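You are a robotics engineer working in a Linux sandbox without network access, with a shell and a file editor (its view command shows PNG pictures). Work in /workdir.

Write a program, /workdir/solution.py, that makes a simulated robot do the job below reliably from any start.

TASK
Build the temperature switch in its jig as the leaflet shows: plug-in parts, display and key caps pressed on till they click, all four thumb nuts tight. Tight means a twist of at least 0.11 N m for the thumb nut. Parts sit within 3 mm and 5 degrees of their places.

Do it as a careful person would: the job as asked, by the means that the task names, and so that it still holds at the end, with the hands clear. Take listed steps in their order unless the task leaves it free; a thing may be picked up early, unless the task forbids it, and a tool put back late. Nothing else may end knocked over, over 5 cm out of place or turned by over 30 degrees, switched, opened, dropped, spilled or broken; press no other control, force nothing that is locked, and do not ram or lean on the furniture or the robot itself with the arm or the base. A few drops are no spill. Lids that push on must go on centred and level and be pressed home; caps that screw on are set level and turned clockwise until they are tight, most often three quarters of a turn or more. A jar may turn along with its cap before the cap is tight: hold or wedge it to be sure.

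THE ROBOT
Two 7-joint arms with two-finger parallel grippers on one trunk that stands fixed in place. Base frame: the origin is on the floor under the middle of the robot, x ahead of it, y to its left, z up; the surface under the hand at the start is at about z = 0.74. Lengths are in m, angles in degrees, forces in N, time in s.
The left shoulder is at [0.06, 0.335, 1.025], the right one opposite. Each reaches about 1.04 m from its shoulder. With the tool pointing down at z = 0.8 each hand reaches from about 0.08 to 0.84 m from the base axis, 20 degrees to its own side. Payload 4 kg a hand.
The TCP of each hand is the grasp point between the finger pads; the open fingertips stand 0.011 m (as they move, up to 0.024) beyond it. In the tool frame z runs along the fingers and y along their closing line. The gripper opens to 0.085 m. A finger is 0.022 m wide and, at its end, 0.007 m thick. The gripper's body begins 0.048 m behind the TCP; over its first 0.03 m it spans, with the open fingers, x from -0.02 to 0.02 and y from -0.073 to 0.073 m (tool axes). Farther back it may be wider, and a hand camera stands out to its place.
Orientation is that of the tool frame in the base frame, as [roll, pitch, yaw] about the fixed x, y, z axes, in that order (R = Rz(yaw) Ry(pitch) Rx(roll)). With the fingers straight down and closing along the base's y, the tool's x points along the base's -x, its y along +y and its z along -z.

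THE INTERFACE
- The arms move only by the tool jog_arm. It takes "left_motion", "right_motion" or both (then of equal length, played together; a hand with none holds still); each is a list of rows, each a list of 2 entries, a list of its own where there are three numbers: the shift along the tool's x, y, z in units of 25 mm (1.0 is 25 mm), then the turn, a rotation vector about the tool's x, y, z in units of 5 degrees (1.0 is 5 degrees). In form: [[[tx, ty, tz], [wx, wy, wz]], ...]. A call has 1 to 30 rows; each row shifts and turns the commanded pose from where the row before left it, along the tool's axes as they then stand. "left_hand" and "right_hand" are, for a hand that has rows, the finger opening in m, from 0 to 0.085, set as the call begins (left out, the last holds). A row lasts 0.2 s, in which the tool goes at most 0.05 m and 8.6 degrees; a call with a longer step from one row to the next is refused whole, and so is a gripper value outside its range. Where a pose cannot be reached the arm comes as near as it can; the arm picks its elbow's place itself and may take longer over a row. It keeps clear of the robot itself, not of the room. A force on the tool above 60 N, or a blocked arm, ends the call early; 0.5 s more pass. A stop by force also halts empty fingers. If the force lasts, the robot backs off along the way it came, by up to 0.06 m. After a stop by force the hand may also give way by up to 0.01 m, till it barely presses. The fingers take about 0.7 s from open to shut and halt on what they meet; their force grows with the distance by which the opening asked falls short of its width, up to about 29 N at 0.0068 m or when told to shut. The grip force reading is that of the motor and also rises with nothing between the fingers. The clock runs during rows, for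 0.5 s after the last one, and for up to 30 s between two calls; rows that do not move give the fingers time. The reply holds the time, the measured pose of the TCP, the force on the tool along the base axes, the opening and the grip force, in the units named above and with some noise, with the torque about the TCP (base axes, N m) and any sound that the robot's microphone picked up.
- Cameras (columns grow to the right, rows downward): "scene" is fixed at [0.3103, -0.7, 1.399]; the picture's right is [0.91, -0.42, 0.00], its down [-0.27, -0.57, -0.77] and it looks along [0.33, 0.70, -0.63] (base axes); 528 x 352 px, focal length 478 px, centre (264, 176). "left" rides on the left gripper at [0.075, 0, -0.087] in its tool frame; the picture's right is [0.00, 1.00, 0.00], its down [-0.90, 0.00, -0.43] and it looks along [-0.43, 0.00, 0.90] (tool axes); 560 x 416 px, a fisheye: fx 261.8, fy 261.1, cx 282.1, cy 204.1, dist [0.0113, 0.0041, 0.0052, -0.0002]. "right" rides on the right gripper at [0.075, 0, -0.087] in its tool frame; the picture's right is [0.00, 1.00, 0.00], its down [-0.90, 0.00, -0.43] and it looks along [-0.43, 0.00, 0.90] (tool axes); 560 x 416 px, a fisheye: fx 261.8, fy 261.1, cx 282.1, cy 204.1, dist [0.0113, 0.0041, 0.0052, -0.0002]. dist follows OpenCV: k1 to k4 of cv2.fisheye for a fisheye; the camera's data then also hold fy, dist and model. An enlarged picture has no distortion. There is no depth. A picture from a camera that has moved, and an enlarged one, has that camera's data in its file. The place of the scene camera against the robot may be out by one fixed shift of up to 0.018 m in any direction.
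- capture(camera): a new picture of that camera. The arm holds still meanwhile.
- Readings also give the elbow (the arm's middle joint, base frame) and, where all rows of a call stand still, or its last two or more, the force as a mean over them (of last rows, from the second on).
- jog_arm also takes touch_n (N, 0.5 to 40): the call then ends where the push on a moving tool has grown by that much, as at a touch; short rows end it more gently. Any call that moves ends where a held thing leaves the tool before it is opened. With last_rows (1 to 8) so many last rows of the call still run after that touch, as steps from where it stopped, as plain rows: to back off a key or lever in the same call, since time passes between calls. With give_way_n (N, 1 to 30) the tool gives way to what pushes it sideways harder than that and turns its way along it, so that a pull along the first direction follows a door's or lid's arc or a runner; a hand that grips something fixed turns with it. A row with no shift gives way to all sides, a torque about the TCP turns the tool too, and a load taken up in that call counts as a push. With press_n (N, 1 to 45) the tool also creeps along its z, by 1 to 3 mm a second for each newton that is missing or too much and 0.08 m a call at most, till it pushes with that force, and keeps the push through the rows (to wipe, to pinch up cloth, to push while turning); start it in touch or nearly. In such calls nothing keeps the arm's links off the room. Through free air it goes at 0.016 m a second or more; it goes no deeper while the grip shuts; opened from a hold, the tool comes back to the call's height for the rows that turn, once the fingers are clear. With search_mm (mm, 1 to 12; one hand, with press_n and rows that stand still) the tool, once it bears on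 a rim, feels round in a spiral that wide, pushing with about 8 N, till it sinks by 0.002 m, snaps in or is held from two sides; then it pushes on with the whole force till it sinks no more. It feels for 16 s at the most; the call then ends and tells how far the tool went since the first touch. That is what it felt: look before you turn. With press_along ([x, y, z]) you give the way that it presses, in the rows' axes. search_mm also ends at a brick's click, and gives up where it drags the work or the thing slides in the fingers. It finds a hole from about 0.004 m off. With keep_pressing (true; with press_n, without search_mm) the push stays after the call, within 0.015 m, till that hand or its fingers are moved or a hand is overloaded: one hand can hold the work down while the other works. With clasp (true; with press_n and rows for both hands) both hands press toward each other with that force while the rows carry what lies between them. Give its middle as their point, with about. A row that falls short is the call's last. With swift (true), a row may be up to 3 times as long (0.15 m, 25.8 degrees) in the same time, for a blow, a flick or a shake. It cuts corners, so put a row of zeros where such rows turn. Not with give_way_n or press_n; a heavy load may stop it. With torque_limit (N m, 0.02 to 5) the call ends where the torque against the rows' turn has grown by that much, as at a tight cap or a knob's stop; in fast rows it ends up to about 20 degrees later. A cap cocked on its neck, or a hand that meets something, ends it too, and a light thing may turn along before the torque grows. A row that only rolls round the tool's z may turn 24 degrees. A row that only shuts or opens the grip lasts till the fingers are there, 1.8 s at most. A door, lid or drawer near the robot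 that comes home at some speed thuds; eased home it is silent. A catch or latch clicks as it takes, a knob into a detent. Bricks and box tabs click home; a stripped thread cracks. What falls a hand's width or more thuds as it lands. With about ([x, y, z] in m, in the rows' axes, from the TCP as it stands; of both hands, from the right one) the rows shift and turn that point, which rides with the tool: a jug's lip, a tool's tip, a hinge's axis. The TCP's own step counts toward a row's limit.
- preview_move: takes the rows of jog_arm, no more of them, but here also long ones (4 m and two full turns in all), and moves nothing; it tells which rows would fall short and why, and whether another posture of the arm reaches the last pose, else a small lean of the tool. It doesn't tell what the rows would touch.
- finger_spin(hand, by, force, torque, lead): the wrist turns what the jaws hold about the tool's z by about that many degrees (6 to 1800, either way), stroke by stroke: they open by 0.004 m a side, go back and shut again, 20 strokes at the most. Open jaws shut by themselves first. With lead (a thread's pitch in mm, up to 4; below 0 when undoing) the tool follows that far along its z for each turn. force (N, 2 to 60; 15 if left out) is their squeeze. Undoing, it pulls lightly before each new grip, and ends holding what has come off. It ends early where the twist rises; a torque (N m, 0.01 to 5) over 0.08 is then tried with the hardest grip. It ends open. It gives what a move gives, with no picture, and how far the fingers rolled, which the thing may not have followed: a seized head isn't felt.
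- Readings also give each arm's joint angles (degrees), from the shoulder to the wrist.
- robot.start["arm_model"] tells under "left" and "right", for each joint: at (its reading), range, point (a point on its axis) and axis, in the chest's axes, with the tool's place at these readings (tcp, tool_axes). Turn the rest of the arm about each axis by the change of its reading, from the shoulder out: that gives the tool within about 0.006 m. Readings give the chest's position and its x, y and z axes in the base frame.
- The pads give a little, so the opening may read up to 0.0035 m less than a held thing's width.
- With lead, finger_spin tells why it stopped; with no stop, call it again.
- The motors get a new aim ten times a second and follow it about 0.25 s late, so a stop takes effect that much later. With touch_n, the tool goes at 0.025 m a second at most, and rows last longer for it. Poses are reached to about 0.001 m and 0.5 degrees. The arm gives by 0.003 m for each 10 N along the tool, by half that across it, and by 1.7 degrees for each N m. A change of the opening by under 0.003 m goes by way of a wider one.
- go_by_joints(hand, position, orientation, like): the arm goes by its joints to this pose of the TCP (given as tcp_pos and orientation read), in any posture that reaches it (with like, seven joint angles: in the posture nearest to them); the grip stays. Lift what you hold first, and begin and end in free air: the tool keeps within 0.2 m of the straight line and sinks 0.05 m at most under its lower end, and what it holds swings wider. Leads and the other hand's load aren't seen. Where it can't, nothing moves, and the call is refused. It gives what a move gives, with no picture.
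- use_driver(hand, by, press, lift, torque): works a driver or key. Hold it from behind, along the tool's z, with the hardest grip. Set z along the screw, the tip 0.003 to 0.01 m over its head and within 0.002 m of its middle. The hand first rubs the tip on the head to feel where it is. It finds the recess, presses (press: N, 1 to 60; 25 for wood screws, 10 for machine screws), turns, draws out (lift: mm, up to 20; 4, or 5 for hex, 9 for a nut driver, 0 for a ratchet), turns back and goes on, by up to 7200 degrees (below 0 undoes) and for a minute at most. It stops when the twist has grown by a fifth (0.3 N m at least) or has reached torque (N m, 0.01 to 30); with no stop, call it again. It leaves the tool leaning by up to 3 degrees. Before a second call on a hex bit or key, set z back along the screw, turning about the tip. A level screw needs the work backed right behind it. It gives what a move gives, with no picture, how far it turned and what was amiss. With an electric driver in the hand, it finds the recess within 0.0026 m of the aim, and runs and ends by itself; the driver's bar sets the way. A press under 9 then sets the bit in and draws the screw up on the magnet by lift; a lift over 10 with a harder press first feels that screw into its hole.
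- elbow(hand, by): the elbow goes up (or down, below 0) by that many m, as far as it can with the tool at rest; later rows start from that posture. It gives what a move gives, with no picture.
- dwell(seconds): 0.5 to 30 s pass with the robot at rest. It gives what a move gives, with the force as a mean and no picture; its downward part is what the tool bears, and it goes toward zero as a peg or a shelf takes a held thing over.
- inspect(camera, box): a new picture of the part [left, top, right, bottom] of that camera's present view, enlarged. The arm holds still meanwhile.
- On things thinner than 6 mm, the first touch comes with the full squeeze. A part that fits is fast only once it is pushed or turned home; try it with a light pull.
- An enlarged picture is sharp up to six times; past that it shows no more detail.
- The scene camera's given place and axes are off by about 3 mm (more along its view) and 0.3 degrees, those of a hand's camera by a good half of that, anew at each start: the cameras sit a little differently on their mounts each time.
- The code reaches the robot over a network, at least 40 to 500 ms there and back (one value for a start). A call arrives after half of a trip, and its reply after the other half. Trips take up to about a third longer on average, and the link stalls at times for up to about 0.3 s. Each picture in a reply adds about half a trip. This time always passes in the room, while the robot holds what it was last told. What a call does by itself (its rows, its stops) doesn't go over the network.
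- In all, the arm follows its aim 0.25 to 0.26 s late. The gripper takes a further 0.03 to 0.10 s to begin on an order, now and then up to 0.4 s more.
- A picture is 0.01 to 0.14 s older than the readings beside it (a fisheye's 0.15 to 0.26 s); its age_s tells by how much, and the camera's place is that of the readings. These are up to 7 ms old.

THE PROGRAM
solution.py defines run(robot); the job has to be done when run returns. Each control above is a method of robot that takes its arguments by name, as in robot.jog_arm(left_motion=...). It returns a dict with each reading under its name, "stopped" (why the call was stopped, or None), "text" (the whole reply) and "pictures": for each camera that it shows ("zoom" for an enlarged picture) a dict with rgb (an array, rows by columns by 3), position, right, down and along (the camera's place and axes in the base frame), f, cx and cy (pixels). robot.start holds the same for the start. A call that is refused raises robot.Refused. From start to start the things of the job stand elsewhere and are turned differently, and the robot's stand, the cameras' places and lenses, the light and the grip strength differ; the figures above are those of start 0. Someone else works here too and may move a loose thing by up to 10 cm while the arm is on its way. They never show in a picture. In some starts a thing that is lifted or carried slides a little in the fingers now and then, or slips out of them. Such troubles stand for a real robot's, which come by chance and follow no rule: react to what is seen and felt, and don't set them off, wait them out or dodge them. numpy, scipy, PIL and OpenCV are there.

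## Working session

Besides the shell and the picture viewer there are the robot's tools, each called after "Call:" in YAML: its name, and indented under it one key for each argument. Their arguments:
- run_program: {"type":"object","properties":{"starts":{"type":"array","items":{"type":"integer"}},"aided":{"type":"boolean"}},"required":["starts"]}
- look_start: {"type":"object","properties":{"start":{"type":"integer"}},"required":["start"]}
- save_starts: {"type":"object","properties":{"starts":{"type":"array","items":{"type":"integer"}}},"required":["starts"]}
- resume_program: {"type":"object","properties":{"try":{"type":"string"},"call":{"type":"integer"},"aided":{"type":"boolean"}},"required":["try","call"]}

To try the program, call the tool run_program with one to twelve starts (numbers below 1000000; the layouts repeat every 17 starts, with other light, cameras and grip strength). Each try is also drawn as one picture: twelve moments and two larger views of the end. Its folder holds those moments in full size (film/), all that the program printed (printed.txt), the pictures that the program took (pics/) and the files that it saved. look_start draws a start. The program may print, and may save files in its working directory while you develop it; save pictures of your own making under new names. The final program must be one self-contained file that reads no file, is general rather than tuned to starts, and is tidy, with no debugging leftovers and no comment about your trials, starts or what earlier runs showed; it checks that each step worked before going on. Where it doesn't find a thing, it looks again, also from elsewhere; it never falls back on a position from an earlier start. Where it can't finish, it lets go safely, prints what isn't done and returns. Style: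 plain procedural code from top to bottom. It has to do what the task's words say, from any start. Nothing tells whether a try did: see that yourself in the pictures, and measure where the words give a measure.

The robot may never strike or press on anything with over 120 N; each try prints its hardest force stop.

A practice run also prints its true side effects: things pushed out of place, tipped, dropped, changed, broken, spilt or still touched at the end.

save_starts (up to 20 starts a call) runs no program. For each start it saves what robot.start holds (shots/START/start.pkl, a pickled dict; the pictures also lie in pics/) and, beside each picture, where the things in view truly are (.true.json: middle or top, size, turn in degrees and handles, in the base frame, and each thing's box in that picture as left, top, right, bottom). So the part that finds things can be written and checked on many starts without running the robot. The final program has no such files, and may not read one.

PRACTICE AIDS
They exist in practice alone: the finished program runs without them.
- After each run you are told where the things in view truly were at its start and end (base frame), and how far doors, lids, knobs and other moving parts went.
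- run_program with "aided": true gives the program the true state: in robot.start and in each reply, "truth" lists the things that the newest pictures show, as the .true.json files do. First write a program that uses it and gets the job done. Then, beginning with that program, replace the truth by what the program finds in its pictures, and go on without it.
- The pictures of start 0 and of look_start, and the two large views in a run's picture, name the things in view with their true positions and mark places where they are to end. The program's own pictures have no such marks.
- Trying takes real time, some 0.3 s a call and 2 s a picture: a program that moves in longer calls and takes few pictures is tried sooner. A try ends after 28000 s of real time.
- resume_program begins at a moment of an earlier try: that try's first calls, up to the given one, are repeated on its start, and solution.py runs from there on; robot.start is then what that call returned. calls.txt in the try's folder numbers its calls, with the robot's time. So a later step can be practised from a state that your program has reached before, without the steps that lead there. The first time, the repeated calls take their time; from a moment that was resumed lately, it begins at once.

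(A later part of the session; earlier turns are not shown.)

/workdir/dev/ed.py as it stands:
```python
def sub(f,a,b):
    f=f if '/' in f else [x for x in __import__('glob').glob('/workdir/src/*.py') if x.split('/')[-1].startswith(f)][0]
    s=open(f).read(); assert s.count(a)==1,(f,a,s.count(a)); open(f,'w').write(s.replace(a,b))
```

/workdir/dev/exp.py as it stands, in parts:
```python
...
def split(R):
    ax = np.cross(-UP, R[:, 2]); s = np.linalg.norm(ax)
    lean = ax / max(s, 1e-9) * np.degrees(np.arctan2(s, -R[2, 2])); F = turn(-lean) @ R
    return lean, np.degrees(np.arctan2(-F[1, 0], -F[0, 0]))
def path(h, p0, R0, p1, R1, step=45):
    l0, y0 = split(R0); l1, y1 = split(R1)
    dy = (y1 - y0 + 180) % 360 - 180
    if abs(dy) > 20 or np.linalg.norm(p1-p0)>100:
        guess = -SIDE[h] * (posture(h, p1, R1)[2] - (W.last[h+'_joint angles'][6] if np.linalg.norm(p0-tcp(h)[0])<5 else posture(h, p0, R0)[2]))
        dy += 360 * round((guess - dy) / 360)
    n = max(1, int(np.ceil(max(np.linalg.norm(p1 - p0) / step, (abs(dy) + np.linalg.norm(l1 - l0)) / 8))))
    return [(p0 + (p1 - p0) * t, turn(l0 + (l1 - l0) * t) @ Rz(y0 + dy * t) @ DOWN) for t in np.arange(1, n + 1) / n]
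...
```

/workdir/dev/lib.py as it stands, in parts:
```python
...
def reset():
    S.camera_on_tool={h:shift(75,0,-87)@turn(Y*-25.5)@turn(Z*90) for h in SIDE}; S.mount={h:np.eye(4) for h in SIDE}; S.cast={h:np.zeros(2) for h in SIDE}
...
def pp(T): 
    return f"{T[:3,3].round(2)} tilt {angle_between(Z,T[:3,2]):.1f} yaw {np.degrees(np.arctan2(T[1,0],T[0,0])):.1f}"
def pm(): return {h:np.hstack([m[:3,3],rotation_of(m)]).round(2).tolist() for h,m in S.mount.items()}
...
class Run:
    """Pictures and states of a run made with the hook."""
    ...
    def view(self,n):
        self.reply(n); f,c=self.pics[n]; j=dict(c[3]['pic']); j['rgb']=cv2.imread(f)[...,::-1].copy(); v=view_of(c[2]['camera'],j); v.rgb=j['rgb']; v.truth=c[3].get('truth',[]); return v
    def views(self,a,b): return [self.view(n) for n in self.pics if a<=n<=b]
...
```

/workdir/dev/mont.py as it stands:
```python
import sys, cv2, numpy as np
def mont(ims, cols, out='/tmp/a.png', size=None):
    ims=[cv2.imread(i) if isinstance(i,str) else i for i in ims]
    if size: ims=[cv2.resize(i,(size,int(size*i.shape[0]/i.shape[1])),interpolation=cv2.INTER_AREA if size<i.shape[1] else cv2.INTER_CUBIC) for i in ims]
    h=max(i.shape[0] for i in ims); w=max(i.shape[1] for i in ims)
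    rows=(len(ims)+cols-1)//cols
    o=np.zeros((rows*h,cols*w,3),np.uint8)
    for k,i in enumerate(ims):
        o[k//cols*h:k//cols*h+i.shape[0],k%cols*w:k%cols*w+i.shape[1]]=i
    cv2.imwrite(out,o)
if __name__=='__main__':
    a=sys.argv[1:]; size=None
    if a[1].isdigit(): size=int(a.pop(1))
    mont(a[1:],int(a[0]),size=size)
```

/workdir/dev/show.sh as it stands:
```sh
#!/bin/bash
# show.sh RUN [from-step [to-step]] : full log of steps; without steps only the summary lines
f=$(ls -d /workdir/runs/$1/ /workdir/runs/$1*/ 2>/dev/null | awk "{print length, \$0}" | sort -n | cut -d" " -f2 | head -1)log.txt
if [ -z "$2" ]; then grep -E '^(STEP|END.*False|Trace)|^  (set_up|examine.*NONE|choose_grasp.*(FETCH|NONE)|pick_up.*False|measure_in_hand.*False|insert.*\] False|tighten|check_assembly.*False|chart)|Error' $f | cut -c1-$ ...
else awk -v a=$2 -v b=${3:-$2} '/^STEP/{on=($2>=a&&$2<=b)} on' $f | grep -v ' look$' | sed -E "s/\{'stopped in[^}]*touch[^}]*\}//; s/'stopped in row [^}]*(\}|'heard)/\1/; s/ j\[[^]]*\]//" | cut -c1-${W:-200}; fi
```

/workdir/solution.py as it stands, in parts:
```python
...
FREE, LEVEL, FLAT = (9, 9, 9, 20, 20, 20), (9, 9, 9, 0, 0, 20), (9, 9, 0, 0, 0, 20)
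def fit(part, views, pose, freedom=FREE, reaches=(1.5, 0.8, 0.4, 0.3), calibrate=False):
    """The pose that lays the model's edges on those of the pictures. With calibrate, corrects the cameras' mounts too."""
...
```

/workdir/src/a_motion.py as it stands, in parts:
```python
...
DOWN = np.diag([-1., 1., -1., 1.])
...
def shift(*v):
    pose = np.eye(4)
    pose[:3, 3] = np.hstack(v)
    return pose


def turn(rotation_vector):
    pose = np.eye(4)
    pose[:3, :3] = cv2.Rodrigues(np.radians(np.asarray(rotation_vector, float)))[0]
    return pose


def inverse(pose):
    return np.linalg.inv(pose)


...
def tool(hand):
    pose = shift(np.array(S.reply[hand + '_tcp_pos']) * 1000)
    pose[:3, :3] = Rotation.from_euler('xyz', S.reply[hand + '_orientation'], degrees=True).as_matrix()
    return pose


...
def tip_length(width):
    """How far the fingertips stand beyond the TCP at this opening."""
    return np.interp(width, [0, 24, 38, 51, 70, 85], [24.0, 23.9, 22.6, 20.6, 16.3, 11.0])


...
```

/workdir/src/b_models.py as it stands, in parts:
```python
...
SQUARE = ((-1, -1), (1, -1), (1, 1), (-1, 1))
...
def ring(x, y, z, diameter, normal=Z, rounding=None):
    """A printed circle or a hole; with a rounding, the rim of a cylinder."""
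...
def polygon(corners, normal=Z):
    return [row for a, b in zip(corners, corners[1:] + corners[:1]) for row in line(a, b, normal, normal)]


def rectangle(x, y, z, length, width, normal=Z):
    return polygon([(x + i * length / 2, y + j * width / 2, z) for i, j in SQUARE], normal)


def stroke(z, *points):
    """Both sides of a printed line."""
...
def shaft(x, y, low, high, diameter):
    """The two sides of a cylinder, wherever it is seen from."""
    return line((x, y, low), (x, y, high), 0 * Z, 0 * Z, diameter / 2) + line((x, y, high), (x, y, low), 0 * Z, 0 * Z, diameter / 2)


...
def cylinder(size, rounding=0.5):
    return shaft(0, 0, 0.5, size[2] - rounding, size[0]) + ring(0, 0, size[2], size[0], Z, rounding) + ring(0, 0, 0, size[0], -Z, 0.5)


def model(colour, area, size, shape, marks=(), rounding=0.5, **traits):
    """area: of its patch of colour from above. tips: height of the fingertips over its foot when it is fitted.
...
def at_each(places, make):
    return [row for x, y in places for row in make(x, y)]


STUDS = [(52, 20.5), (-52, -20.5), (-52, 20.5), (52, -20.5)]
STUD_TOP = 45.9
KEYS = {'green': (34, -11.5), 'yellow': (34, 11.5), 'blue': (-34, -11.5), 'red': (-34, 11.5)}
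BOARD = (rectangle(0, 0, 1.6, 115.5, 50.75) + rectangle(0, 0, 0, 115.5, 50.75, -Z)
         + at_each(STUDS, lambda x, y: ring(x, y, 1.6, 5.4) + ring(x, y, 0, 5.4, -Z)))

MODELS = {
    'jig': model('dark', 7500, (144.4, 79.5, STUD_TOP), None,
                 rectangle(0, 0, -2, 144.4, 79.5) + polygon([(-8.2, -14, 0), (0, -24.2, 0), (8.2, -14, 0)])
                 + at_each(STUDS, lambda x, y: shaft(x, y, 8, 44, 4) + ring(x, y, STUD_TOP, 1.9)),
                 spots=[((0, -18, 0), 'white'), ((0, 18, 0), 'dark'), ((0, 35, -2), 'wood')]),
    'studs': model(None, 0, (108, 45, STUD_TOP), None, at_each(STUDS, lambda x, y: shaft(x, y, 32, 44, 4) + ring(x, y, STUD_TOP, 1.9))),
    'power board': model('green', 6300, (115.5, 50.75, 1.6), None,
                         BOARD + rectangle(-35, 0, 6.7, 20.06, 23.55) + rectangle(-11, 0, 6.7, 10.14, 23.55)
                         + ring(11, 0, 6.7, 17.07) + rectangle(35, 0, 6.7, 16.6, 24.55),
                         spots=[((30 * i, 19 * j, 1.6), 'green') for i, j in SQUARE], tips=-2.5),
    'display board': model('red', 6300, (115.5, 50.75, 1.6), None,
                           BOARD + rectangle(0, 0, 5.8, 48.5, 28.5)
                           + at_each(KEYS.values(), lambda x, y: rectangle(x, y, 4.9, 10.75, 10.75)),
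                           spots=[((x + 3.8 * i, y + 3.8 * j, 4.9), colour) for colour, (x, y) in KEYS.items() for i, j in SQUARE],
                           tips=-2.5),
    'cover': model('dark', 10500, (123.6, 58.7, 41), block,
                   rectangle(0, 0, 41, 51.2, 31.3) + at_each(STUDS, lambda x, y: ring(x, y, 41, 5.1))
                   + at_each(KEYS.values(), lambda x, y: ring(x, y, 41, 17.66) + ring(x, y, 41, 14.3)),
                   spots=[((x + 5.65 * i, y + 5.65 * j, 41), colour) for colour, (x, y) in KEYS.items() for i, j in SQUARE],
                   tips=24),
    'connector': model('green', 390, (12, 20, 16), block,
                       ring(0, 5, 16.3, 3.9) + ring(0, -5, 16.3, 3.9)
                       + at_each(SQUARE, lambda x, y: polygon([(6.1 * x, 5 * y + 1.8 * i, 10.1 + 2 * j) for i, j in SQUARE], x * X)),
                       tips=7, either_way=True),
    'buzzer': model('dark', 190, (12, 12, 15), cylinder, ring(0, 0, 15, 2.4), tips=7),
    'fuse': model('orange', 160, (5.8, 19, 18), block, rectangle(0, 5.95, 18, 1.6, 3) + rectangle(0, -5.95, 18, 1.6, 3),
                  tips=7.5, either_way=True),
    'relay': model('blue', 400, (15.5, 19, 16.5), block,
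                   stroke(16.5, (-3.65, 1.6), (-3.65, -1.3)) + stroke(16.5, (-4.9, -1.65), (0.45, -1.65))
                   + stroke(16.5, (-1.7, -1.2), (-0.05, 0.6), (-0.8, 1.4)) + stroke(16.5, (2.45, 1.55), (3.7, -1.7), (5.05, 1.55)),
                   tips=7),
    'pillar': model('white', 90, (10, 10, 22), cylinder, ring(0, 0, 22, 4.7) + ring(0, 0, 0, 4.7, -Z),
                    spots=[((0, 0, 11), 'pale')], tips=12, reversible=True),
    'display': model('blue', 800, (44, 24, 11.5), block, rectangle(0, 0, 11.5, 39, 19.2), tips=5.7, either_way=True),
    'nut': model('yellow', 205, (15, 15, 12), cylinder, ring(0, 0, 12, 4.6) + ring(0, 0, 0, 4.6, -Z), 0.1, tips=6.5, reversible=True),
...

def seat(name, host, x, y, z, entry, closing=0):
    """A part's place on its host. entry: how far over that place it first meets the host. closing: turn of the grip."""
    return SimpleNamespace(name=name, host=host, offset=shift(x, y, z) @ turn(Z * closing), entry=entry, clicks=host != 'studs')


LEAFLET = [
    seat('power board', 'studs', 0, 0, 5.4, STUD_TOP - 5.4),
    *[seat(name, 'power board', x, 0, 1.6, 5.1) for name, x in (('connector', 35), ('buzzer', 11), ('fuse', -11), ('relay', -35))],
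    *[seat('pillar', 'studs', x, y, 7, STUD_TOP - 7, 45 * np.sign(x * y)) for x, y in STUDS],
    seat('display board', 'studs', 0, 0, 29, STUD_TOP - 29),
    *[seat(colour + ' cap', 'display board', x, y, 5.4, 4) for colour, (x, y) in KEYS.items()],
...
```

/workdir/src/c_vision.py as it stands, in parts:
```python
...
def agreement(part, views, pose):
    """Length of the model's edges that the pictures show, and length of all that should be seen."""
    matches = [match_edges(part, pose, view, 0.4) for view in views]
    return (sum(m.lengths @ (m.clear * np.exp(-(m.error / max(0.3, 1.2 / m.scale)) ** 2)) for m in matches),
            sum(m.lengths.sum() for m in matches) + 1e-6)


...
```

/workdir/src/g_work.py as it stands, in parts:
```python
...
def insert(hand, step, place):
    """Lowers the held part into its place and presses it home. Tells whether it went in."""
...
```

View /tmp/a.png

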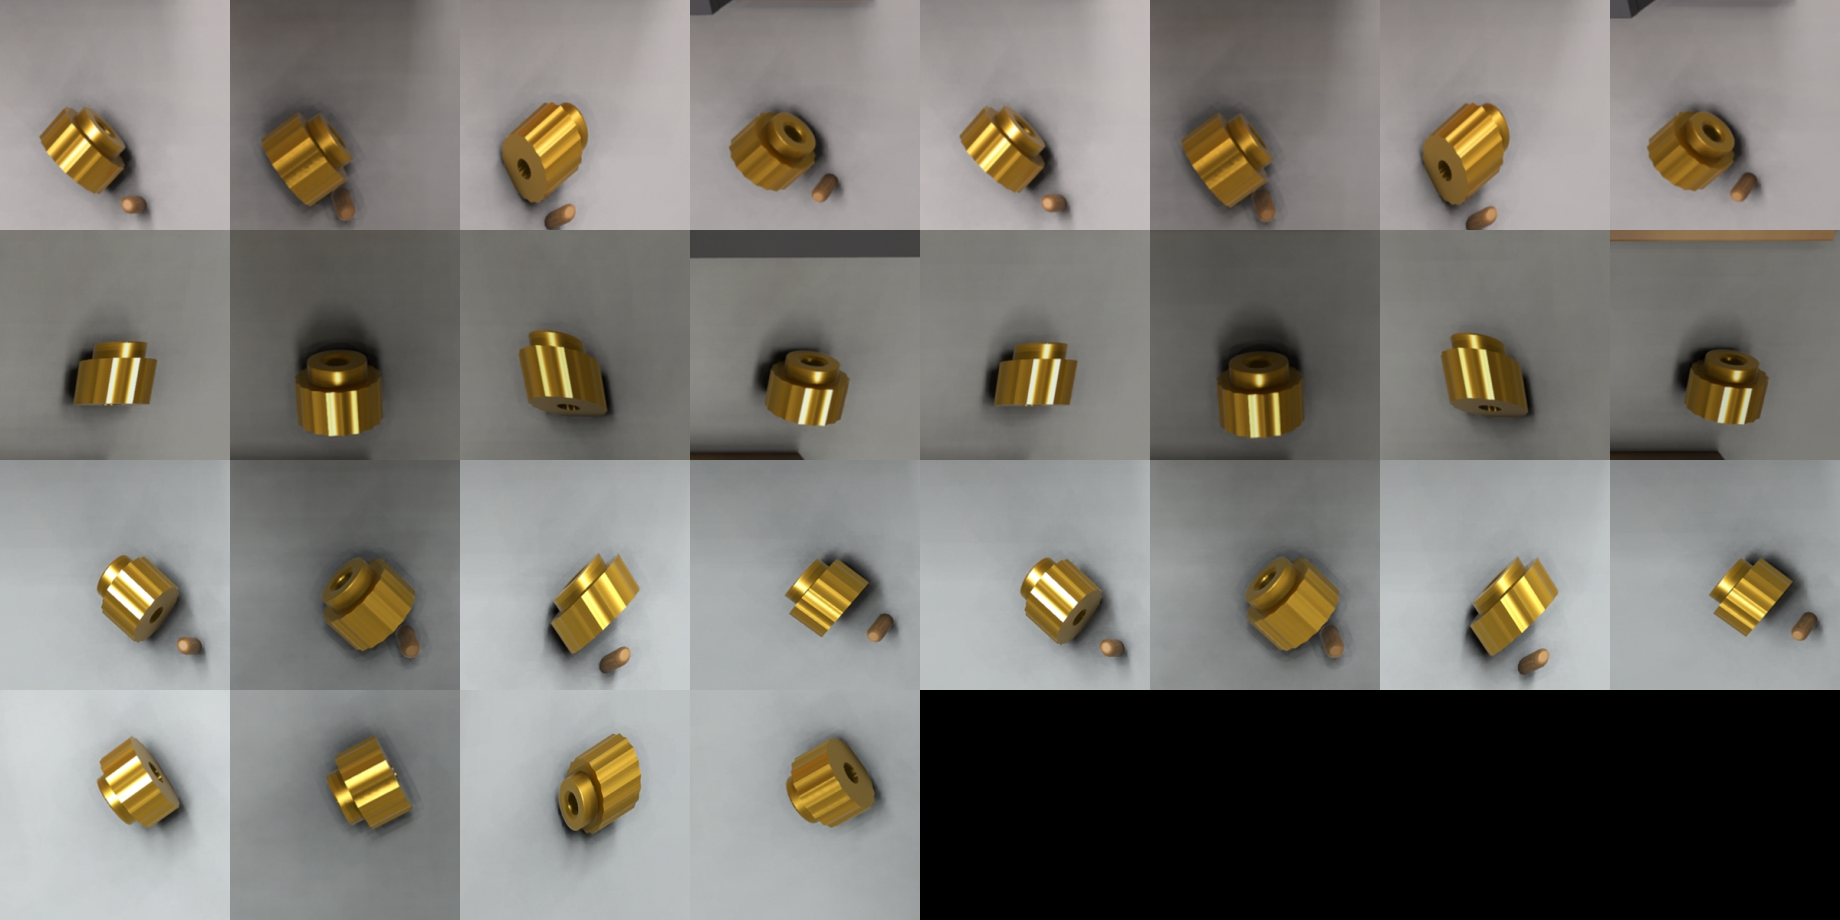

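```bash
cd /workdir && W=190 dev/show.sh 017_start1 10 | sed -n '5,48p' | sed -E 's/lean \[[^]]*\] //'; W=230 dev/show.sh 017_start1 2 | sed -n '12,30p' | sed -E 's/lean \[[^]]*\] //'
```

```text
  identify [0.9s] ['connector', 'green cap'] 2v at [ 716.48 -180.24  759.4 ] -> green cap 0.84 [ 716.57 -181.1   749.76] tilt 0.9 yaw -8.3
  examine [0.9s] green cap -> green cap [ 716.66 -181.15  750.4 ] tilt 0.0 yaw -11.9 TRUE [('key cap', [-0.7, -0.8, 0.6], 54.0, 0)]
  choose_grasp [0.0s] right cost 0.6 direct gap 19 [ 716.66 -181.15  777.81] yaw -146.9
    #310 t642 r r15 {'right_hand': 18.8} [ 717.  -180.1  801.4] yaw -146.6 F[-0.4, -0.5, 0.0] w19.1  
    #312 t644 r r8 {'touch_n': 4} [ 716.2 -180.9  776.2] yaw -146.6 F[0.2, -1.5, 0.4] w19.1  
    #313 t646 r r3 {'right_hand': 0.0} [ 716.3 -181.   776.6] yaw -147.1 F[0.5, -0.2, 0.1] w10.8  
    #314 t648 r r4  [ 716.2 -180.8  782.7] yaw -147.1 F[0.0, 0.5, 0.4] w10.8  
  pick_up [0.0s] True [ 0.15  0.02 26.17] tilt 180.0 yaw 180.0
    #315 t652 r r19  [578.   36.9 829.8] yaw -91.2 F[-0.4, 0.3, 0.3] w10.8  
  measure_in_hand [0.0s] True [-0.39  0.03 26.17] tilt 180.0 yaw 180.0 agree 0.73 TRUE [('key cap', [-0.0, -0.5, 1.4], 110.0, 0)]
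  insert [0.0s] False clicked False err [ 0.07  0.17 13.92]
  choose_spot [0.2s] [640.26 -79.7  776.57] yaw -135.0 rise 0.0
    #317 t657 r r16  [640.  -79.3 786.4] yaw -134.6 F[0.1, -0.8, -0.4] w10.8  
    #318 t660 r r14 {'touch_n': 2} [640.1 -79.  776. ] yaw -135.1 F[-0.5, 0.0, 0.6] w10.8 {} stopped in row 10 (right hand): TOUCH
    #319 t661 r r2 {'right_hand': 18.8} [640.2 -79.  776. ] yaw -135.1 F[-0.1, -0.6, 0.8] w19.2  
    #320 t664 r r8  [640.9 -79.6 841.5] yaw -135.1 F[-0.1, 0.5, -0.6] w19.2  
    #321 t667 r r12 {'right_hand': 85.0} [ 710.2 -164.2  862.3] yaw -89.9 F[-0.6, -0.6, -0.2] w85.2  
    #323 t670 r r9 {'right_hand': 85.0} [609.3 -74.  862.8] yaw -89.9 F[-0.3, -0.2, 0.2] w85.2  
  identify [0.9s] ['connector', 'green cap'] 2v at [639.84 -79.25 755.83] -> green cap 0.79 [640.33 -79.01 750.02] tilt 0.9 yaw -6.1
  examine [0.9s] green cap -> green cap [640.41 -79.11 750.4 ] tilt 0.0 yaw -10.2 TRUE [('key cap', [-0.4, -0.9, 0.6], 66.0, 0)]
  choose_grasp [0.0s] right cost 0.4 direct gap 19 [640.41 -79.11 777.81] yaw -145.2
    #325 t675 r r15 {'right_hand': 18.8} [640.7 -79.3 802.4] yaw -145.3 F[-0.7, -0.4, -0.5] w18.7  
    #327 t678 r r8 {'touch_n': 4} [640.8 -79.3 777.4] yaw -145.3 F[0.8, -0.5, -0.7] w18.7  
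    #328 t680 r r3 {'right_hand': 0.0} [640.7 -79.4 777.3] yaw -145.3 F[0.3, -0.3, -0.5] w10.8  
    #329 t682 r r4  [640.8 -79.1 783.7] yaw -145.3 F[0.0, 0.9, 0.4] w10.8  
  pick_up [0.0s] True [-0.3   0.01 27.21] tilt 180.0 yaw 180.0
    #330 t686 r r19  [576.6  36.6 830.8] yaw -90.8 F[-1.2, -0.2, 0.3] w10.8  
  measure_in_hand [0.0s] True [-0.17 -0.01 27.21] tilt 180.0 yaw -180.0 agree 0.82 TRUE [('key cap', [0.3, -0.4, 1.4], 120.0, 0)]
    #332 t688 r r6  [577.7  36.3 822.4] yaw -90.8 F[0.1, 0.0, 0.7] w10.8  
    #333 t690 r r3  [577.8  36.3 822.6] yaw -90.8 F[-0.9, 0.4, 0.5] w10.8  
    #334 t691 r r3  [578.3  36.7 823.1] yaw -90.8 F[-0.4, 0.6, -0.4] w10.8  
    #335 t693 r r3  [578.3  36.7 823. ] yaw -90.8 F[0.5, 1.1, 0.3] w10.8  
    #336 t694 r r3  [578.3  36.7 823. ] yaw -90.8 F[0.0, -0.2, 0.8] w10.8  
    #337 t696 r r3  [578.3  36.8 822.9] yaw -90.8 F[-1.4, -0.1, -0.4] w10.8  
    #338 t697 r r3  [578.3  36.9 823. ] yaw -90.8 F[0.0, -0.4, -0.5] w10.8  
    #339 t699 r r8 {'touch_n': 4} [577.5  36.3 818.2] yaw -91.1 F[-0.8, -0.1, 0.5] w10.8 {} stopped in row 8 (right hand): TOUCH
    #340 t707 r r4 {'press_n': 18, 'search_mm': 2.5} [577.3  38.4 817. ] yaw -91.1 F[-1.2, 0.4, 1.1] w10.8 {'the right tool went since the first touch': [-0.0011, 0.0015, -0
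  insert [0.1s] True clicked True err [-0.53  1.89  0.08]
    #341 t709 r r2 {'right_hand': 15.8} [577.3  38.4 816.9] yaw -91.1 F[0.1, 1.1, -0.2] w15.8  
    #342 t711 r r6  [577.6  38.7 840.9] yaw -91.1 F[0.8, -0.4, 0.8] w15.8  
    #343 t714 r r10 {'right_hand': 85.0} [660.  -14.6 861.9] yaw -90.1 F[0.4, -0.9, 0.5] w85.3  
    #345 t718 r r9 {'right_hand': 85.0} [560.2  75.3 861.6] yaw -90.1 F[-0.3, 0.6, 0.2] w85.3  
  check_assembly [0.1s] green cap good False err [-1.67  0.21  0.76] tilt 0.4 yaw -0.0 TRUE [('key cap', [-1.0, -1.3, 1.1], 120.0, 0)] | studs [590.18  71.29 756.4 ] tilt 0.0 yaw -90.2 | pow
    #347 t721 r r10 {'right_hand': 85.0} [648.2 -47.2 862.9] yaw -90.1 F[-0.2, 1.0, -0.4] w85.3  
    #97 t202 l r17  [591.6  60.5 808.5] yaw 90.1 F[0.1, 0.0, -0.1] w11.9  
  measure_in_hand [0.0s] True [ 0.15 -0.01 31.22] tilt 180.0 yaw 0.0 agree 0.73 TRUE [('buzzer', [0.3, -0.4, 0.2], -113.0, 0)]
    #99 t205 l r6  [591.7  59.7 800.9] yaw 90.1 F[-0.1, -0.1, 0.3] w11.9  
    #100 t207 l r8 {'touch_n': 4} [591.2  59.4 794.2] yaw 90.1 F[0.5, -0.2, 0.9] w11.9 {'heard': 'snap', } stopped in row 8 (left hand): TOUCH
  insert [0.0s] True clicked True err [-0.36 -0.31  0.51]
    #101 t208 l r2 {'left_hand': 16.9} [591.2  59.4 794.3] yaw 90.1 F[-0.1, -0.1, -0.7] w16.8  
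    #102 t211 l r7  [591.5  59.4 841.5] yaw 90.1 F[-0.6, -0.2, 0.8] w16.8  
    #103 t213 l r9 {'left_hand': 85.0} [660.3 155.2 862.7] yaw 90.0 F[0.4, 0.2, 0.8] w85.5  
    #105 t216 l r9 {'left_hand': 85.0} [560.3  65.7 862.4] yaw 90.0 F[-0.2, -0.3, -0.9] w85.5  
  check_assembly [0.1s] buzzer good False err [-0.49 -1.45  0.07] tilt 5.9 yaw -0.1 TRUE [('power board', [-0.1, 10.4, -5.0], -90.0, 0), ('buzzer', [-0.1, -0.6, 1.0], -113.0, 0)] | studs [590.78  70.43 756.4 ] tilt 0.0 yaw -90.2 |
    #107 t220 l r9 {'left_hand': 85.0} [660.8 144.1 862.3] yaw 90.0 F[0.4, -0.5, 0.1] w85.5  
    #109 t223 l r9 {'left_hand': 85.0} [562.   55.3 862.2] yaw 90.0 F[0.0, 0.2, 0.1] w85.5  
  identify [0.5s] ['buzzer'] 2v at [591.1   59.56 770.04] -> buzzer 0.74 [592.84  60.06 762.55] tilt 5.2 yaw 3.7
  examine [0.6s] buzzer -> buzzer [592.54  60.07 762.01] tilt 0.0 yaw 6.4 TRUE [('power board', [-1.5, 9.9, -4.5], -90.0, 0), ('buzzer', [-1.5, -1.1, 1.5], -113.0, 0)]
  choose_grasp [0.0s] left cost 1.3 direct gap 20 [592.54  60.07 793.41] yaw 96.4
    #111 t226 l r9 {'left_hand': 20.0} [592.8  59.7 817.6] yaw 96.4 F[-0.5, 0.2, 0.4] w19.6  
    #113 t229 l r8 {'touch_n': 4} [592.8  59.7 793.5] yaw 96.4 F[0.5, 0.5, 0.0] w19.6  
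    #114 t231 l r3 {'left_hand': 0.0} [592.   59.5 793.7] yaw 96.4 F[-2.2, -0.1, 0.0] w11.9 {'heard': 'pop'} 
    #115 t232 l r4  [593.1  60.  798.9] yaw 96.4 F[-1.6, 0.7, -1.3] w11.9  
```

```bash
cd /workdir && W=330 dev/show.sh 017_start13 8 | grep -v '^    #' | head -20 | cut -c1-420; echo; grep -h -B1 -A1 search_mm runs/017*/log.txt | grep -E "search_mm|insert" | sed -E 's/lean \[[^]]*\] //; s/j\[[^]]*\]//' | cut -c1-330
```

```text
STEP 8 pillar call 248 t 490.6
  identify [0.2s] ['pillar'] 2v at [739.27 191.88 770.2 ] -> pillar 0.48 [742.19 196.63 755.14] tilt 87.8 yaw 0.1
  identify [0.4s] ['pillar'] 4v at [739.27 191.88 770.2 ] -> pillar 0.28 [736.08 179.5  754.68] tilt 94.1 yaw 174.4
  examine [0.7s] pillar -> NONE
  chart [1.7s] blu144(733,-188) blu390(588,53) blu772(560,-125) dar103(664,120) dar1036(445,465) dar11553(761,186) dar1675(814,484) dar4118(607,39) gre147(689,-4) gre15(575,-128) gre292(587,73) gre5742(589,12) red136(737,70) red6194(664,180) whi31(607,70) whi34(580,-114) whi50(739,176) whi50(739,192) whi92(652,-320) yel138(674,-
  identify [0.2s] ['pillar'] 2v at [738.68 175.67 770.2 ] -> pillar 0.47 [742.22 176.34 757.53] tilt 93.1 yaw -180.0
  identify [0.4s] ['pillar'] 4v at [738.68 175.67 770.2 ] -> pillar 0.27 [745.51 198.6  755.08] tilt 88.6 yaw -23.7
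  examine [0.7s] pillar -> NONE
  identify [0.2s] ['pillar'] 2v at [739.33 191.92 770.2 ] -> pillar 0.53 [741.77 176.69 756.29] tilt 92.0 yaw 179.9
  identify [0.4s] ['pillar'] 4v at [739.33 191.92 770.2 ] -> pillar 0.32 [738.07 201.8  755.33] tilt 94.4 yaw -0.8
  examine [0.7s] pillar -> NONE
  identify [0.2s] ['pillar'] 2v at [ 580.06 -113.79  770.2 ] -> pillar 0.32 [ 582.58 -134.48  755.66] tilt 88.7 yaw -169.8
  identify [0.4s] ['pillar'] 4v at [ 580.06 -113.79  770.2 ] -> pillar 0.34 [ 580.46 -110.73  754.13] tilt 85.1 yaw 1.5
  examine [0.7s] pillar -> NONE
  identify [0.2s] ['pillar'] 2v at [ 651.87 -320.2   770.2 ] -> pillar 0.76 [ 651.64 -320.48  771.1 ] tilt 179.5 yaw -176.8
  examine [0.3s] pillar -> pillar [ 651.59 -320.43  750.2 ] tilt 0.0 yaw -173.8 TRUE [('board pillar', [-0.6, 0.4, 0.8], 114.0, 0)]
  choose_grasp [0.0s] right cost 0.1 direct gap 18 [ 651.59 -320.43  786.62] lean [-0.  0.] yaw -158.8
  pick_up [0.0s] True [-0.23  0.02 37.11] tilt 180.0 yaw 180.0
  measure_in_hand [0.0s] True [-0.61  0.02 37.1 ] tilt 180.0 yaw 180.0 agree 0.77 TRUE [('board pillar', [-0.2, -0.5, 1.3], 138.0, 0)]
  insert [0.0s] True clicked False err [-0.06 -0.22 -0.9 ]

    #126 t251 l r4 {'press_n': 18, 'search_mm': 2.5} [591.3  59.1 793.4] yaw 89.8 F[-1.2, -0.1, 0.3] w11.9  {'the left tool went since the first touch': [-0.0006, 0.0, -0.0008], 'heard': 'snap', 'stopped in row 4 (left hand)': 'it sank and bears again, or is held from two sides; the commanded pose is now the measured one'} stopp
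  insert [0.0s] True clicked True err [-0.33  0.07 -0.68]
    #340 t707 r r4 {'press_n': 18, 'search_mm': 2.5} [577.3  38.4 817. ] yaw -91.1 F[-1.2, 0.4, 1.1] w10.8  {'the right tool went since the first touch': [-0.0011, 0.0015, -0.0009], 'heard': 'snap', 'stopped in row 4 (right hand)': 'it sank and bears again, or is held from two sides; the commanded pose is now the measured one'} 
  insert [0.1s] True clicked True err [-0.53  1.89  0.08]
    #365 t756 r r4 {'press_n': 18, 'search_mm': 2.5} [577.9  37.6 813.1] yaw -90.5 F[0.3, -1.0, 3.0] w10.7  {'the right tool went since the first touch': [-0.0008, 0.0002, -0.0067], 'stopped in row 4 (right hand)': 'it sank and bears again, or is held from two sides; the commanded pose is now the measured one'} stopped in row 4 
  insert [0.1s] True clicked False err [ 0.33  0.57 -3.09]
    #408 t854 r r4 {'press_n': 18, 'search_mm': 2.5} [580.9  33.9 810.9] yaw -90.2 F[-0.5, -1.0, 2.5] w10.9  {'the right tool went since the first touch': [0.0025, -0.0036, -0.0011], 'stopped in row 4 (right hand)': 'it sank and bears again, or is held from two sides; the commanded pose is now the measured one'} stopped in row 4
  insert [0.1s] True clicked False err [ 2.81 -2.96 -5.45]
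    #529 t1138 r r4 {'press_n': 18, 'search_mm': 2.5} [580.6  33.8 806.4] yaw -92.0 F[2.0, 0.4, 7.9] w10.8  {'the right tool went since the first touch': [0.0026, -0.0022, 0.0]} 
  insert [0.1s] True clicked False err [  2.97  -2.66 -10.  ]
    #106 t186 l r4 {'press_n': 18, 'search_mm': 2.5} [589.8 -92.8 794.2] yaw 90.0 F[-0.8, -0.6, 1.1] w12.2  {'the left tool went since the first touch': [-0.0001, 0.0008, -0.0035], 'heard': 'snap', 'stopped in row 4 (left hand)': 'it sank and bears again, or is held from two sides; the commanded pose is now the measured one'} st
  insert [0.1s] True clicked True err [ 1.07  0.54 -3.34]
    #193 t336 l r4 {'press_n': 18, 'search_mm': 2.5} [590.5 -44.6 795.1] yaw -90.0 F[-0.9, 0.3, 0.4] w18.7  {'the left tool went since the first touch': [0.0006, -0.0004, -0.0006], 'heard': 'snap', 'stopped in row 4 (left hand)': 'it sank and bears again, or is held from two sides; the commanded pose is now the measured one'} st
  insert [0.1s] True clicked True err [-0.19  0.24  0.71]
    #337 t590 r r4 {'press_n': 18, 'search_mm': 2.5} [ 577.9 -112.1  817.4] yaw -90.2 F[-0.2, 0.4, 0.5] w11.0  {'the right tool went since the first touch': [-0.0007, 0.0016, -0.0007], 'heard': 'snap', 'stopped in row 4 (right hand)': 'it sank and bears again, or is held from two sides; the commanded pose is now the measured one
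  insert [0.1s] True clicked True err [-0.33  2.    0.04]
    #396 t707 r r4 {'press_n': 18, 'search_mm': 2.5} [ 602.1 -112.4  816.5] yaw -90.2 F[0.2, -1.2, 0.6] w10.6  {'the right tool went since the first touch': [-0.0002, 0.0013, -0.0011], 'heard': 'snap', 'stopped in row 4 (right hand)': 'it sank and bears again, or is held from two sides; the commanded pose is now the measured one
  insert [0.1s] True clicked True err [ 0.65  2.06 -0.1 ]
    #422 t750 r r4 {'press_n': 18, 'search_mm': 2.5} [577.6 -46.2 818.3] yaw -89.8 F[-0.3, -0.2, 0.7] w11.0  {'the right tool went since the first touch': [-0.0003, 0.0, -0.0008], 'heard': 'snap', 'stopped in row 4 (right hand)': 'it sank and bears again, or is held from two sides; the commanded pose is now the measured one'} st
  insert [0.0s] True clicked True err [-0.1   0.19 -0.2 ]
    #449 t800 r r4 {'press_n': 18, 'search_mm': 2.5} [601.8 -45.7 817.1] yaw -89.2 F[-0.5, 0.6, 0.7] w10.8  {'the right tool went since the first touch': [0.001, 0.0007, -0.0008], 'heard': 'snap', 'stopped in row 4 (right hand)': 'it sank and bears again, or is held from two sides; the commanded pose is now the measured one'} st
  insert [0.1s] True clicked True err [0.95 0.63 0.13]
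    #82 t174 l r4 {'press_n': 18, 'search_mm': 2.5} [591.2 -13.4 793.8] yaw 89.4 F[-1.3, -0.2, 1.0] w20.1  {'the left tool went since the first touch': [0.0008, 0.004, -0.0044], 'heard': 'snap', 'stopped in row 4 (left hand)': 'it sank and bears again, or is held from two sides; the commanded pose is now the measured one'} stopp
  insert [0.1s] True clicked True err [ 1.48  2.79 -2.79]
    #165 t339 l r4 {'press_n': 18, 'search_mm': 2.5} [591.   54.1 794.5] yaw 90.1 F[-0.2, 1.2, 0.2] w19.2  {'the left tool went since the first touch': [0.0004, -0.0002, -0.0007], 'heard': 'snap', 'stopped in row 4 (left hand)': 'it sank and bears again, or is held from two sides; the commanded pose is now the measured one'} sto
  insert [0.1s] True clicked True err [ 0.66 -1.1  -1.85]
    #355 t693 l r4 {'press_n': 18, 'search_mm': 2.5} [580.2 -15.  817.4] yaw 89.8 F[-0.8, -0.1, 0.1] w10.8  {'the left tool went since the first touch': [0.0, 0.0001, -0.0007], 'heard': 'snap', 'stopped in row 4 (left hand)': 'it sank and bears again, or is held from two sides; the commanded pose is now the measured one'} stoppe
  insert [0.1s] True clicked True err [-0.07  0.11 -0.12]
    #376 t740 r r4 {'press_n': 18, 'search_mm': 2.5} [603.4 -14.  817.2] yaw -89.9 F[-0.3, -0.1, 2.7] w10.8  {'the right tool went since the first touch': [-0.0003, 0.0013, -0.0007], 'heard': 'snap', 'stopped in row 4 (right hand)': 'it sank and bears again, or is held from two sides; the commanded pose is now the measured one'}
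  insert [0.1s] True clicked True err [-0.12  1.57  1.26]
    #396 t783 r r4 {'press_n': 18, 'search_mm': 2.5} [577.8  55.6 816. ] yaw -90.0 F[0.4, -0.9, 1.9] w10.8  {'the right tool went since the first touch': [-0.0026, 0.0006, -0.0033], 'heard': 'snap', 'stopped in row 4 (right hand)': 'it sank and bears again, or is held from two sides; the commanded pose is now the measured one'} 
  insert [0.0s] True clicked True err [-1.74  1.29  0.02]
    #436 t872 r r4 {'press_n': 18, 'search_mm': 2.5} [602.9  56.  817.8] yaw -90.2 F[-0.4, -1.0, 1.0] w10.9  {'the right tool went since the first touch': [-0.0003, 0.0016, -0.0007], 'heard': 'snap', 'stopped in row 4 (right hand)': 'it sank and bears again, or is held from two sides; the commanded pose is now the measured one'}
  insert [0.1s] True clicked True err [0.21 1.91 1.22]
    #482 t965 l r4 {'press_n': 9, 'search_mm': 2.5} [589.4  19.1 799.6] yaw 90.2 F[-0.2, 0.2, 0.7] w59.0  {'the left tool went since the first touch': [-0.0012, -0.0016, -0.0298], 'stopped in row 4 (left hand)': 'it sank and bears again, or is held from two sides; the commanded pose is now the measured one'} stopped in row 4 (le
  insert [0.1s] True clicked False err [-0.86 -1.13 -0.29]
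    #109 t225 l r4 {'press_n': 18, 'search_mm': 2.5} [590.7 -39.8 794.3] yaw 90.2 F[-0.4, 0.0, 1.8] w12.1  {'the left tool went since the first touch': [-0.0007, 0.0041, -0.0049], 'heard': 'snap', 'stopped in row 4 (left hand)': 'it sank and bears again, or is held from two sides; the commanded pose is now the measured one'} sto
  insert [0.1s] True clicked True err [ 0.36  3.37 -4.55]
    #384 t799 l r4 {'press_n': 18, 'search_mm': 2.5} [579.1 -62.8 817.7] yaw 90.2 F[-0.1, -0.5, 1.2] w10.9  {'the left tool went since the first touch': [-0.0004, 0.0001, -0.0008], 'heard': 'snap', 'stopped in row 4 (left hand)': 'it sank and bears again, or is held from two sides; the commanded pose is now the measured one'} st
  insert [0.1s] True clicked True err [0.39 0.21 0.42]
    #411 t854 r r4 {'press_n': 18, 'search_mm': 2.5} [601.8 -62.2 817.9] yaw -90.2 F[-0.1, -0.1, 0.7] w10.9  {'the right tool went since the first touch': [0.0006, 0.0008, -0.0008], 'heard': 'snap', 'stopped in row 4 (right hand)': 'it sank and bears again, or is held from two sides; the commanded pose is now the measured one'} 
  insert [0.1s] True clicked True err [0.39 1.36 0.71]
    #437 t909 r r4 {'press_n': 18, 'search_mm': 2.5} [577.9   5.7 818.2] yaw -90.6 F[0.2, -0.3, 1.4] w10.8  {'the right tool went since the first touch': [-0.0013, 0.0011, -0.0007], 'heard': 'snap', 'stopped in row 4 (right hand)': 'it sank and bears again, or is held from two sides; the commanded pose is now the measured one'} 
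  insert [0.1s] True clicked True err [-0.82  0.83  0.02]
    #463 t959 r r4 {'press_n': 18, 'search_mm': 2.5} [600.8   6.1 817.7] yaw -90.2 F[0.7, 0.4, 1.3] w10.8  {'the right tool went since the first touch': [-0.0008, 0.0011, -0.0008], 'heard': 'snap', 'stopped in row 4 (right hand)': 'it sank and bears again, or is held from two sides; the commanded pose is now the measured one'} s
  insert [0.1s] True clicked True err [-0.44  0.4   0.73]
```

```bash
cd /workdir && python3 - <<'EOF'
import sys; sys.path.insert(0,'dev')
from ed import sub
s=open('src/b_models.py').read()
a=s.index("STUDS = ["); b=s.index("def seat(")
s=s[:a]+'''STUDS = [(52, 20.5), (-52, -20.5), (-52, 20.5), (52, -20.5)]
STUD_TOP = 46.15
KEYS = {'green': (34, -11.5), 'yellow': (34, 11.5), 'blue': (-34, -11.5), 'red': (-34, 11.5)}
BOARD = (rectangle(0, 0, 1.6, 115.8, 50.85) + rectangle(0, 0, 0, 115.8, 50.85, -Z)
         + at_each(STUDS, lambda x, y: ring(x, y, 1.6, 5.25) + ring(x, y, 0, 5.25, -Z)))

MODELS = {
    'jig': model('dark', 7500, (144.7, 79.8, STUD_TOP), None,
                 rectangle(0, 0, -1.6, 144.7, 79.8) + polygon([(-8.7, -13.85, 0.4), (0, -24.6, 0.4), (8.7, -13.85, 0.4)])
                 + at_each(STUDS, lambda x, y: shaft(x, y, 8, 44, 4) + ring(x, y, STUD_TOP, 1.9)),
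                 spots=[((0, -18, 0), 'white'), ((0, 18, 0), 'dark'), ((0, 35, -2), 'wood')]),
    'studs': model(None, 0, (108, 45, STUD_TOP), None, at_each(STUDS, lambda x, y: shaft(x, y, 32, 44, 4) + ring(x, y, STUD_TOP, 1.9))),
    'power board': model('green', 6300, (115.8, 50.85, 1.6), None,
                         BOARD + rectangle(-35, 0, 6.55, 20.35, 23.85) + rectangle(-11, 0, 6.55, 10.45, 23.85)
                         + ring(11, 0, 6.55, 17.35) + rectangle(35, 0, 6.55, 16.9, 24.85),
                         spots=[((30 * i, 19 * j, 1.6), 'green') for i, j in SQUARE], tips=-2.5),
    'display board': model('red', 6300, (115.8, 50.85, 1.6), None,
                           BOARD + rectangle(0, 0, 5.8, 48.65, 28.7)
                           + at_each(KEYS.values(), lambda x, y: rectangle(x, y, 4.9, 10.95, 10.95)),
                           spots=[((x + 3.8 * i, y + 3.8 * j, 4.9), colour) for colour, (x, y) in KEYS.items() for i, j in SQUARE],
                           tips=-2.5),
    'cover': model('dark', 10500, (124, 59, 41.05), block,
                   rectangle(0, 0, 41.1, 51.4, 31.5) + at_each(STUDS, lambda x, y: ring(x, y, 41.05, 4.75))
                   + at_each(KEYS.values(), lambda x, y: ring(x, y, 41.1, 17.8) + ring(x, y, 41.1, 14.1)),
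                   spots=[((x + 5.65 * i, y + 5.65 * j, 41), colour) for colour, (x, y) in KEYS.items() for i, j in SQUARE],
                   tips=24),
    'connector': model('green', 390, (11.8, 20, 15.9), block,
                       ring(0, 5, 16.05, 3.6) + ring(0, -5, 16.05, 3.6)
                       + at_each(SQUARE, lambda x, y: polygon([(6 * x, 5 * y + 1.8 * i, 9.65 + 2 * j) for i, j in SQUARE], x * X)),
                       0.7, tips=7, either_way=True),
    'buzzer': model('dark', 190, (11.9, 11.9, 15), cylinder, ring(0, 0, 15, 2.5), 0.75, tips=7),
    'fuse': model('orange', 160, (5.7, 19, 18), block, rectangle(0, 6, 18, 1.45, 2.85) + rectangle(0, -6, 18, 1.45, 2.85),
                  1, tips=7.5, either_way=True),
    'relay': model('blue', 400, (15.3, 18.9, 16.7), block,
                   stroke(16.7, (-3.65, 1.6), (-3.65, -1.3)) + stroke(16.7, (-4.9, -1.65), (0.45, -1.65))
                   + stroke(16.7, (-1.7, -1.2), (-0.05, 0.6), (-0.8, 1.4)) + stroke(16.7, (2.45, 1.55), (3.7, -1.7), (5.05, 1.55)),
                   0.9, tips=7),
    'pillar': model('white', 90, (10, 10, 22), cylinder, ring(0, 0, 22, 4.6) + ring(0, 0, 0, 4.6, -Z), 0.05,
                    spots=[((0, 0, 11), 'pale')], tips=12, reversible=True),
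    'display': model('blue', 800, (44, 24, 11.55), block, rectangle(0, 0, 11.55, 39.05, 19), 0.4, tips=5.7, either_way=True),
    'nut': model('yellow', 205, (15, 15, 11), None,
                 shaft(0, 0, 3, 11, 14.65) + ring(0, 0, 11, 14.65, Z, 0.05) + ring(0, 0, 3, 14.65, -Z, 0.05) + ring(0, 0, 11, 4.25)
                 + ring(0, 0, 0, 9.6, -Z) + ring(0, 0, 0, 4.25, -Z), tips=6, round=True, either_way=True),
    **{colour + ' cap': model(colour, 145, (10.8, 10.8, 11.85), cylinder, ring(0, 0, 0, 4, -Z), 0.7, tips=3) for colour in KEYS},
}


'''+s[b:]
open('src/b_models.py','w').write(s)
sub('b_',"ring(0, 0, 0, size[0], -Z, 0.5)","ring(0, 0, 0, size[0], -Z, rounding)")
sub('b_',"shaft(0, 0, 0.5, size[2] - rounding, size[0])","shaft(0, 0, rounding, size[2] - rounding, size[0])")
EOF
cat > /tmp/q.py <<'EOF'
import sys,re; sys.path.insert(0,'/workdir/dev')
from lib import *
STUD=model(None,0,(4,4,STUD_TOP),None,shaft(0,0,41.5,44.5,4)+ring(0,0,STUD_TOP,1.9))
for run in('017_start25','017_start13','017_start10','017_start1'):
    R=Run(run); reset(); L=open(R.dir+'/log.txt').read().splitlines()
    n0=[int(l.split()[-3]) for l in L if l.startswith('STEP 0')][0]
    J=[np.array(re.findall(r'-?[\d.]+',l.split(']')[1])[:3],float) for l in L if l.startswith('  set_up')][0]
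    jig=fit(MODELS['jig'],R.views(15,n0-5),shift(J[:2],757)@turn(Z*-90),FLAT,(5,4,3,2,1.2,.8,.5,.4,.3),True); print(run,pp(jig),pm())
    looks=[]; studs=jig; out={}
    for l in L:
        m=re.match(r'\s+#(\d+) look',l)
        if m: looks.append(int(m[1]))
        if l.startswith('STEP'): i=int(l.split()[1]); st=LEAFLET[i]; part=MODELS[st.name]
        if l.startswith('  check_assembly') and 'good True' in l:
            V=[R.view(n) for n in looks[-2:]]
            studs=fit(MODELS['studs'],V,studs,(.5,.5,0,0,0,.5),(1,.7,.4,.3))
            if part.large or st.name=='nut':
                q=fit(part,V,studs@st.offset,LEVEL,(2,1.5,.8,.4,.3)); a=agreement(part,V,q); out.setdefault('z',[]).append(f"{st.name} {(inverse(studs)@q)[:3,3]} {a[0]/a[1]:.2f}")
        m=re.match(r'  measure_in_hand .*?\] True \[(.*?)\] tilt .* yaw (-?[\d.]+)',l)
        if m and not part.large:
            v=R.view(looks[-1]); T=tool(v.hand); h0=T@shift(0,0,part.tips+tip_length(part.size[1])+.1)@DOWN@turn(Z*(float(m[2])-180)); 
            q=fit(part,[v],h0,(2,2,0,0,0,0),(1.5,.8,.4,.3)); a=agreement(part,[v],q); f=fit(part,[v],q,(9,9,9,0,0,0),(.8,.4,.3,.3))
            s=f"{v.hand[0]}{st.name[:3]} y{(inverse(T)@q)[1,3]:.1f} dz{(inverse(q)@f)[2,3]:.1f} {a[0]/a[1]:.2f}"
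            if st.host=='studs':
                p0=studs@shift(st.offset[:2,3],0); p=fit(STUD,[v],p0,(1,1,0,0,0,0),(1,.7,.4,.3)); s+=f" stud{(T[:3,:3].T@(p-p0)[:3,3])[:2].round(1)}"
            out.setdefault('h',[]).append(s)
    print('  ',' | '.join(out['z'])); print('  ',' | '.join(out['h'][:18]))
EOF
python3 /tmp/q.py
```

```text
017_start25 [589.93 -29.88 757.  ] tilt 0.0 yaw -90.0 {'left': [-0.61, 0.41, -0.84, -0.1, 0.04, -0.04], 'right': [0.7, -2.13, 0.83, 0.18, -0.08, -0.14]}
   power board [-0.51 -0.35  4.49] 0.79 | display board [ 0.47 -0.8  28.37] 0.77 | cover [ 0.5   0.09 -0.06] 0.80
   lcon y-0.1 dz-0.6 0.73 | lbuz y0.2 dz-1.4 0.73 | lfus y0.2 dz-3.7 0.76 | lrel y-0.2 dz-0.6 0.77 | rpil y-0.4 dz1.5 0.77 stud[ 0.4 -0.3] | rpil y0.1 dz0.4 0.80 stud[0.2 0.1] | rpil y0.2 dz0.6 0.80 stud[ 0.5 -0.1] | rpil y0.2 dz0.5 0.81 stud[ 0.6 -0. ] | rpil y-0.0 dz-0.2 0.81 stud[ 0.2 -0.2] | rpil y0.2 dz1.6 0.80 stud[ 0.3 -0.1] | rpil y0.0 dz-0.1 0.81 stud[ 0.4 -0.3] | rpil y-0.2 dz0.3 0.88 stud[-0.1 -0.3] | rpil y-0.1 dz-0.1 0.88 stud[0.1 0.4] | rpil y0.0 dz-1.2 0.78 stud[-0.4  0.3] | lgre y0.4 dz-0.0 0.72 | ryel y0.1 dz0.7 0.80 | rblu y0.0 dz1.5 0.74 | rred y-0.1 dz1.3 0.72
017_start13 [590.12  20.02 757.  ] tilt 0.0 yaw -90.0 {'left': [1.77, -1.56, 3.97, -0.11, -0.29, 0.07], 'right': [0.05, 0.46, 0.66, 0.07, 0.18, -0.03]}
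   power board [-0.52  0.28  4.57] 0.82 | display board [-0.1   0.79 28.61] 0.81 | cover [ 0.69 -0.66 -0.16] 0.77 | nut [52.16 20.05 40.8 ] 0.42
   lcon y-0.1 dz0.4 0.74 | lbuz y-0.3 dz0.5 0.82 | lfus y0.1 dz-0.1 0.83 | lrel y-0.1 dz-0.9 0.72 | lpil y-0.3 dz-3.0 0.56 stud[0.2 0.1] | rpil y-0.2 dz0.8 0.90 stud[ 0.  -0.2] | rpil y-0.1 dz1.5 0.82 stud[-0.  -0.1] | rpil y-0.0 dz0.1 0.80 stud[ 0.1 -0.1] | lgre y-0.3 dz0.9 0.70 | ryel y0.1 dz2.9 0.78 | rblu y-0.0 dz3.5 0.63 | rred y0.1 dz1.9 0.72 | rdis y-0.1 dz0.8 0.74 | rnut y-0.2 dz-0.0 0.78 stud[-0.2 -0.7] | rnut y-0.3 dz1.9 0.60 stud[-0.8 -0.1] | rnut y-0.2 dz1.1 0.55 stud[-0.2  0.1] | rnut y-0.2 dz1.4 0.59 stud[-0.4  0.1] | rnut y-0.2 dz-0.3 0.83 stud[-0.2 -0.3]
017_start10 [590.15 -79.99 757.  ] tilt 0.0 yaw -89.9 {'left': [-0.03, 0.22, 2.53, -0.14, 0.09, -0.27], 'right': [0.78, -0.06, -1.64, -0.06, 0.02, -0.26]}
   power board [-0.16 -0.68  5.08] 0.85 | display board [ 0.29 -0.54 28.72] 0.65 | cover [0.49 0.01 0.13] 0.79
   lcon y-0.0 dz-0.2 0.71 | lbuz y0.2 dz0.0 0.83 | rbuz y0.0 dz-2.2 0.48 | lfus y0.2 dz-1.1 0.55 | lrel y0.3 dz1.5 0.77 | rpil y-0.1 dz0.6 0.87 stud[-0.2  0.1] | rpil y-0.3 dz0.2 0.87 stud[0.2 0. ] | rpil y0.1 dz0.8 0.83 stud[-0.3 -0.1] | rpil y-0.0 dz0.6 0.85 stud[-0.7 -0.4] | rgre y0.1 dz1.1 0.79 | ryel y0.2 dz1.6 0.81 | rblu y-0.0 dz1.6 0.76 | rred y0.1 dz2.5 0.75 | rdis y0.1 dz1.2 0.74 | rnut y0.1 dz-1.4 0.76 stud[ 0.  -0.2] | rnut y-0.1 dz1.0 0.75 stud[ 0.3 -0.6]
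017_start1 [590.15  70.18 757.  ] tilt 0.0 yaw -89.9 {'left': [-2.12, 0.59, -0.31, 0.13, 0.26, -0.15], 'right': [-0.62, -0.05, 0.35, -0.07, -0.17, 0.02]}
   power board [0.2  0.86 5.46] 0.85 | display board [ 0.48 -0.46 28.51] 0.78
   lcon y-0.2 dz-0.7 0.75 | lbuz y-0.0 dz0.2 0.78 | lbuz y-0.0 dz0.6 0.75 | lfus y-0.0 dz-2.4 0.80 | lrel y-0.3 dz-2.0 0.77 | rpil y0.0 dz2.4 0.55 stud[-0.1 -0.4] | rpil y-0.3 dz0.5 0.82 stud[-0.3 -0. ] | lpil y-0.0 dz0.2 0.72 stud[-0.2  0.1] | rpil y-0.1 dz-2.7 0.59 stud[-0.1 -0.5] | rgre y0.4 dz-2.2 0.63 | rgre y0.4 dz3.2 0.70 | rgre y0.3 dz-0.7 0.54 | rgre y0.2 dz0.4 0.61 | rgre y0.2 dz1.5 0.67
```

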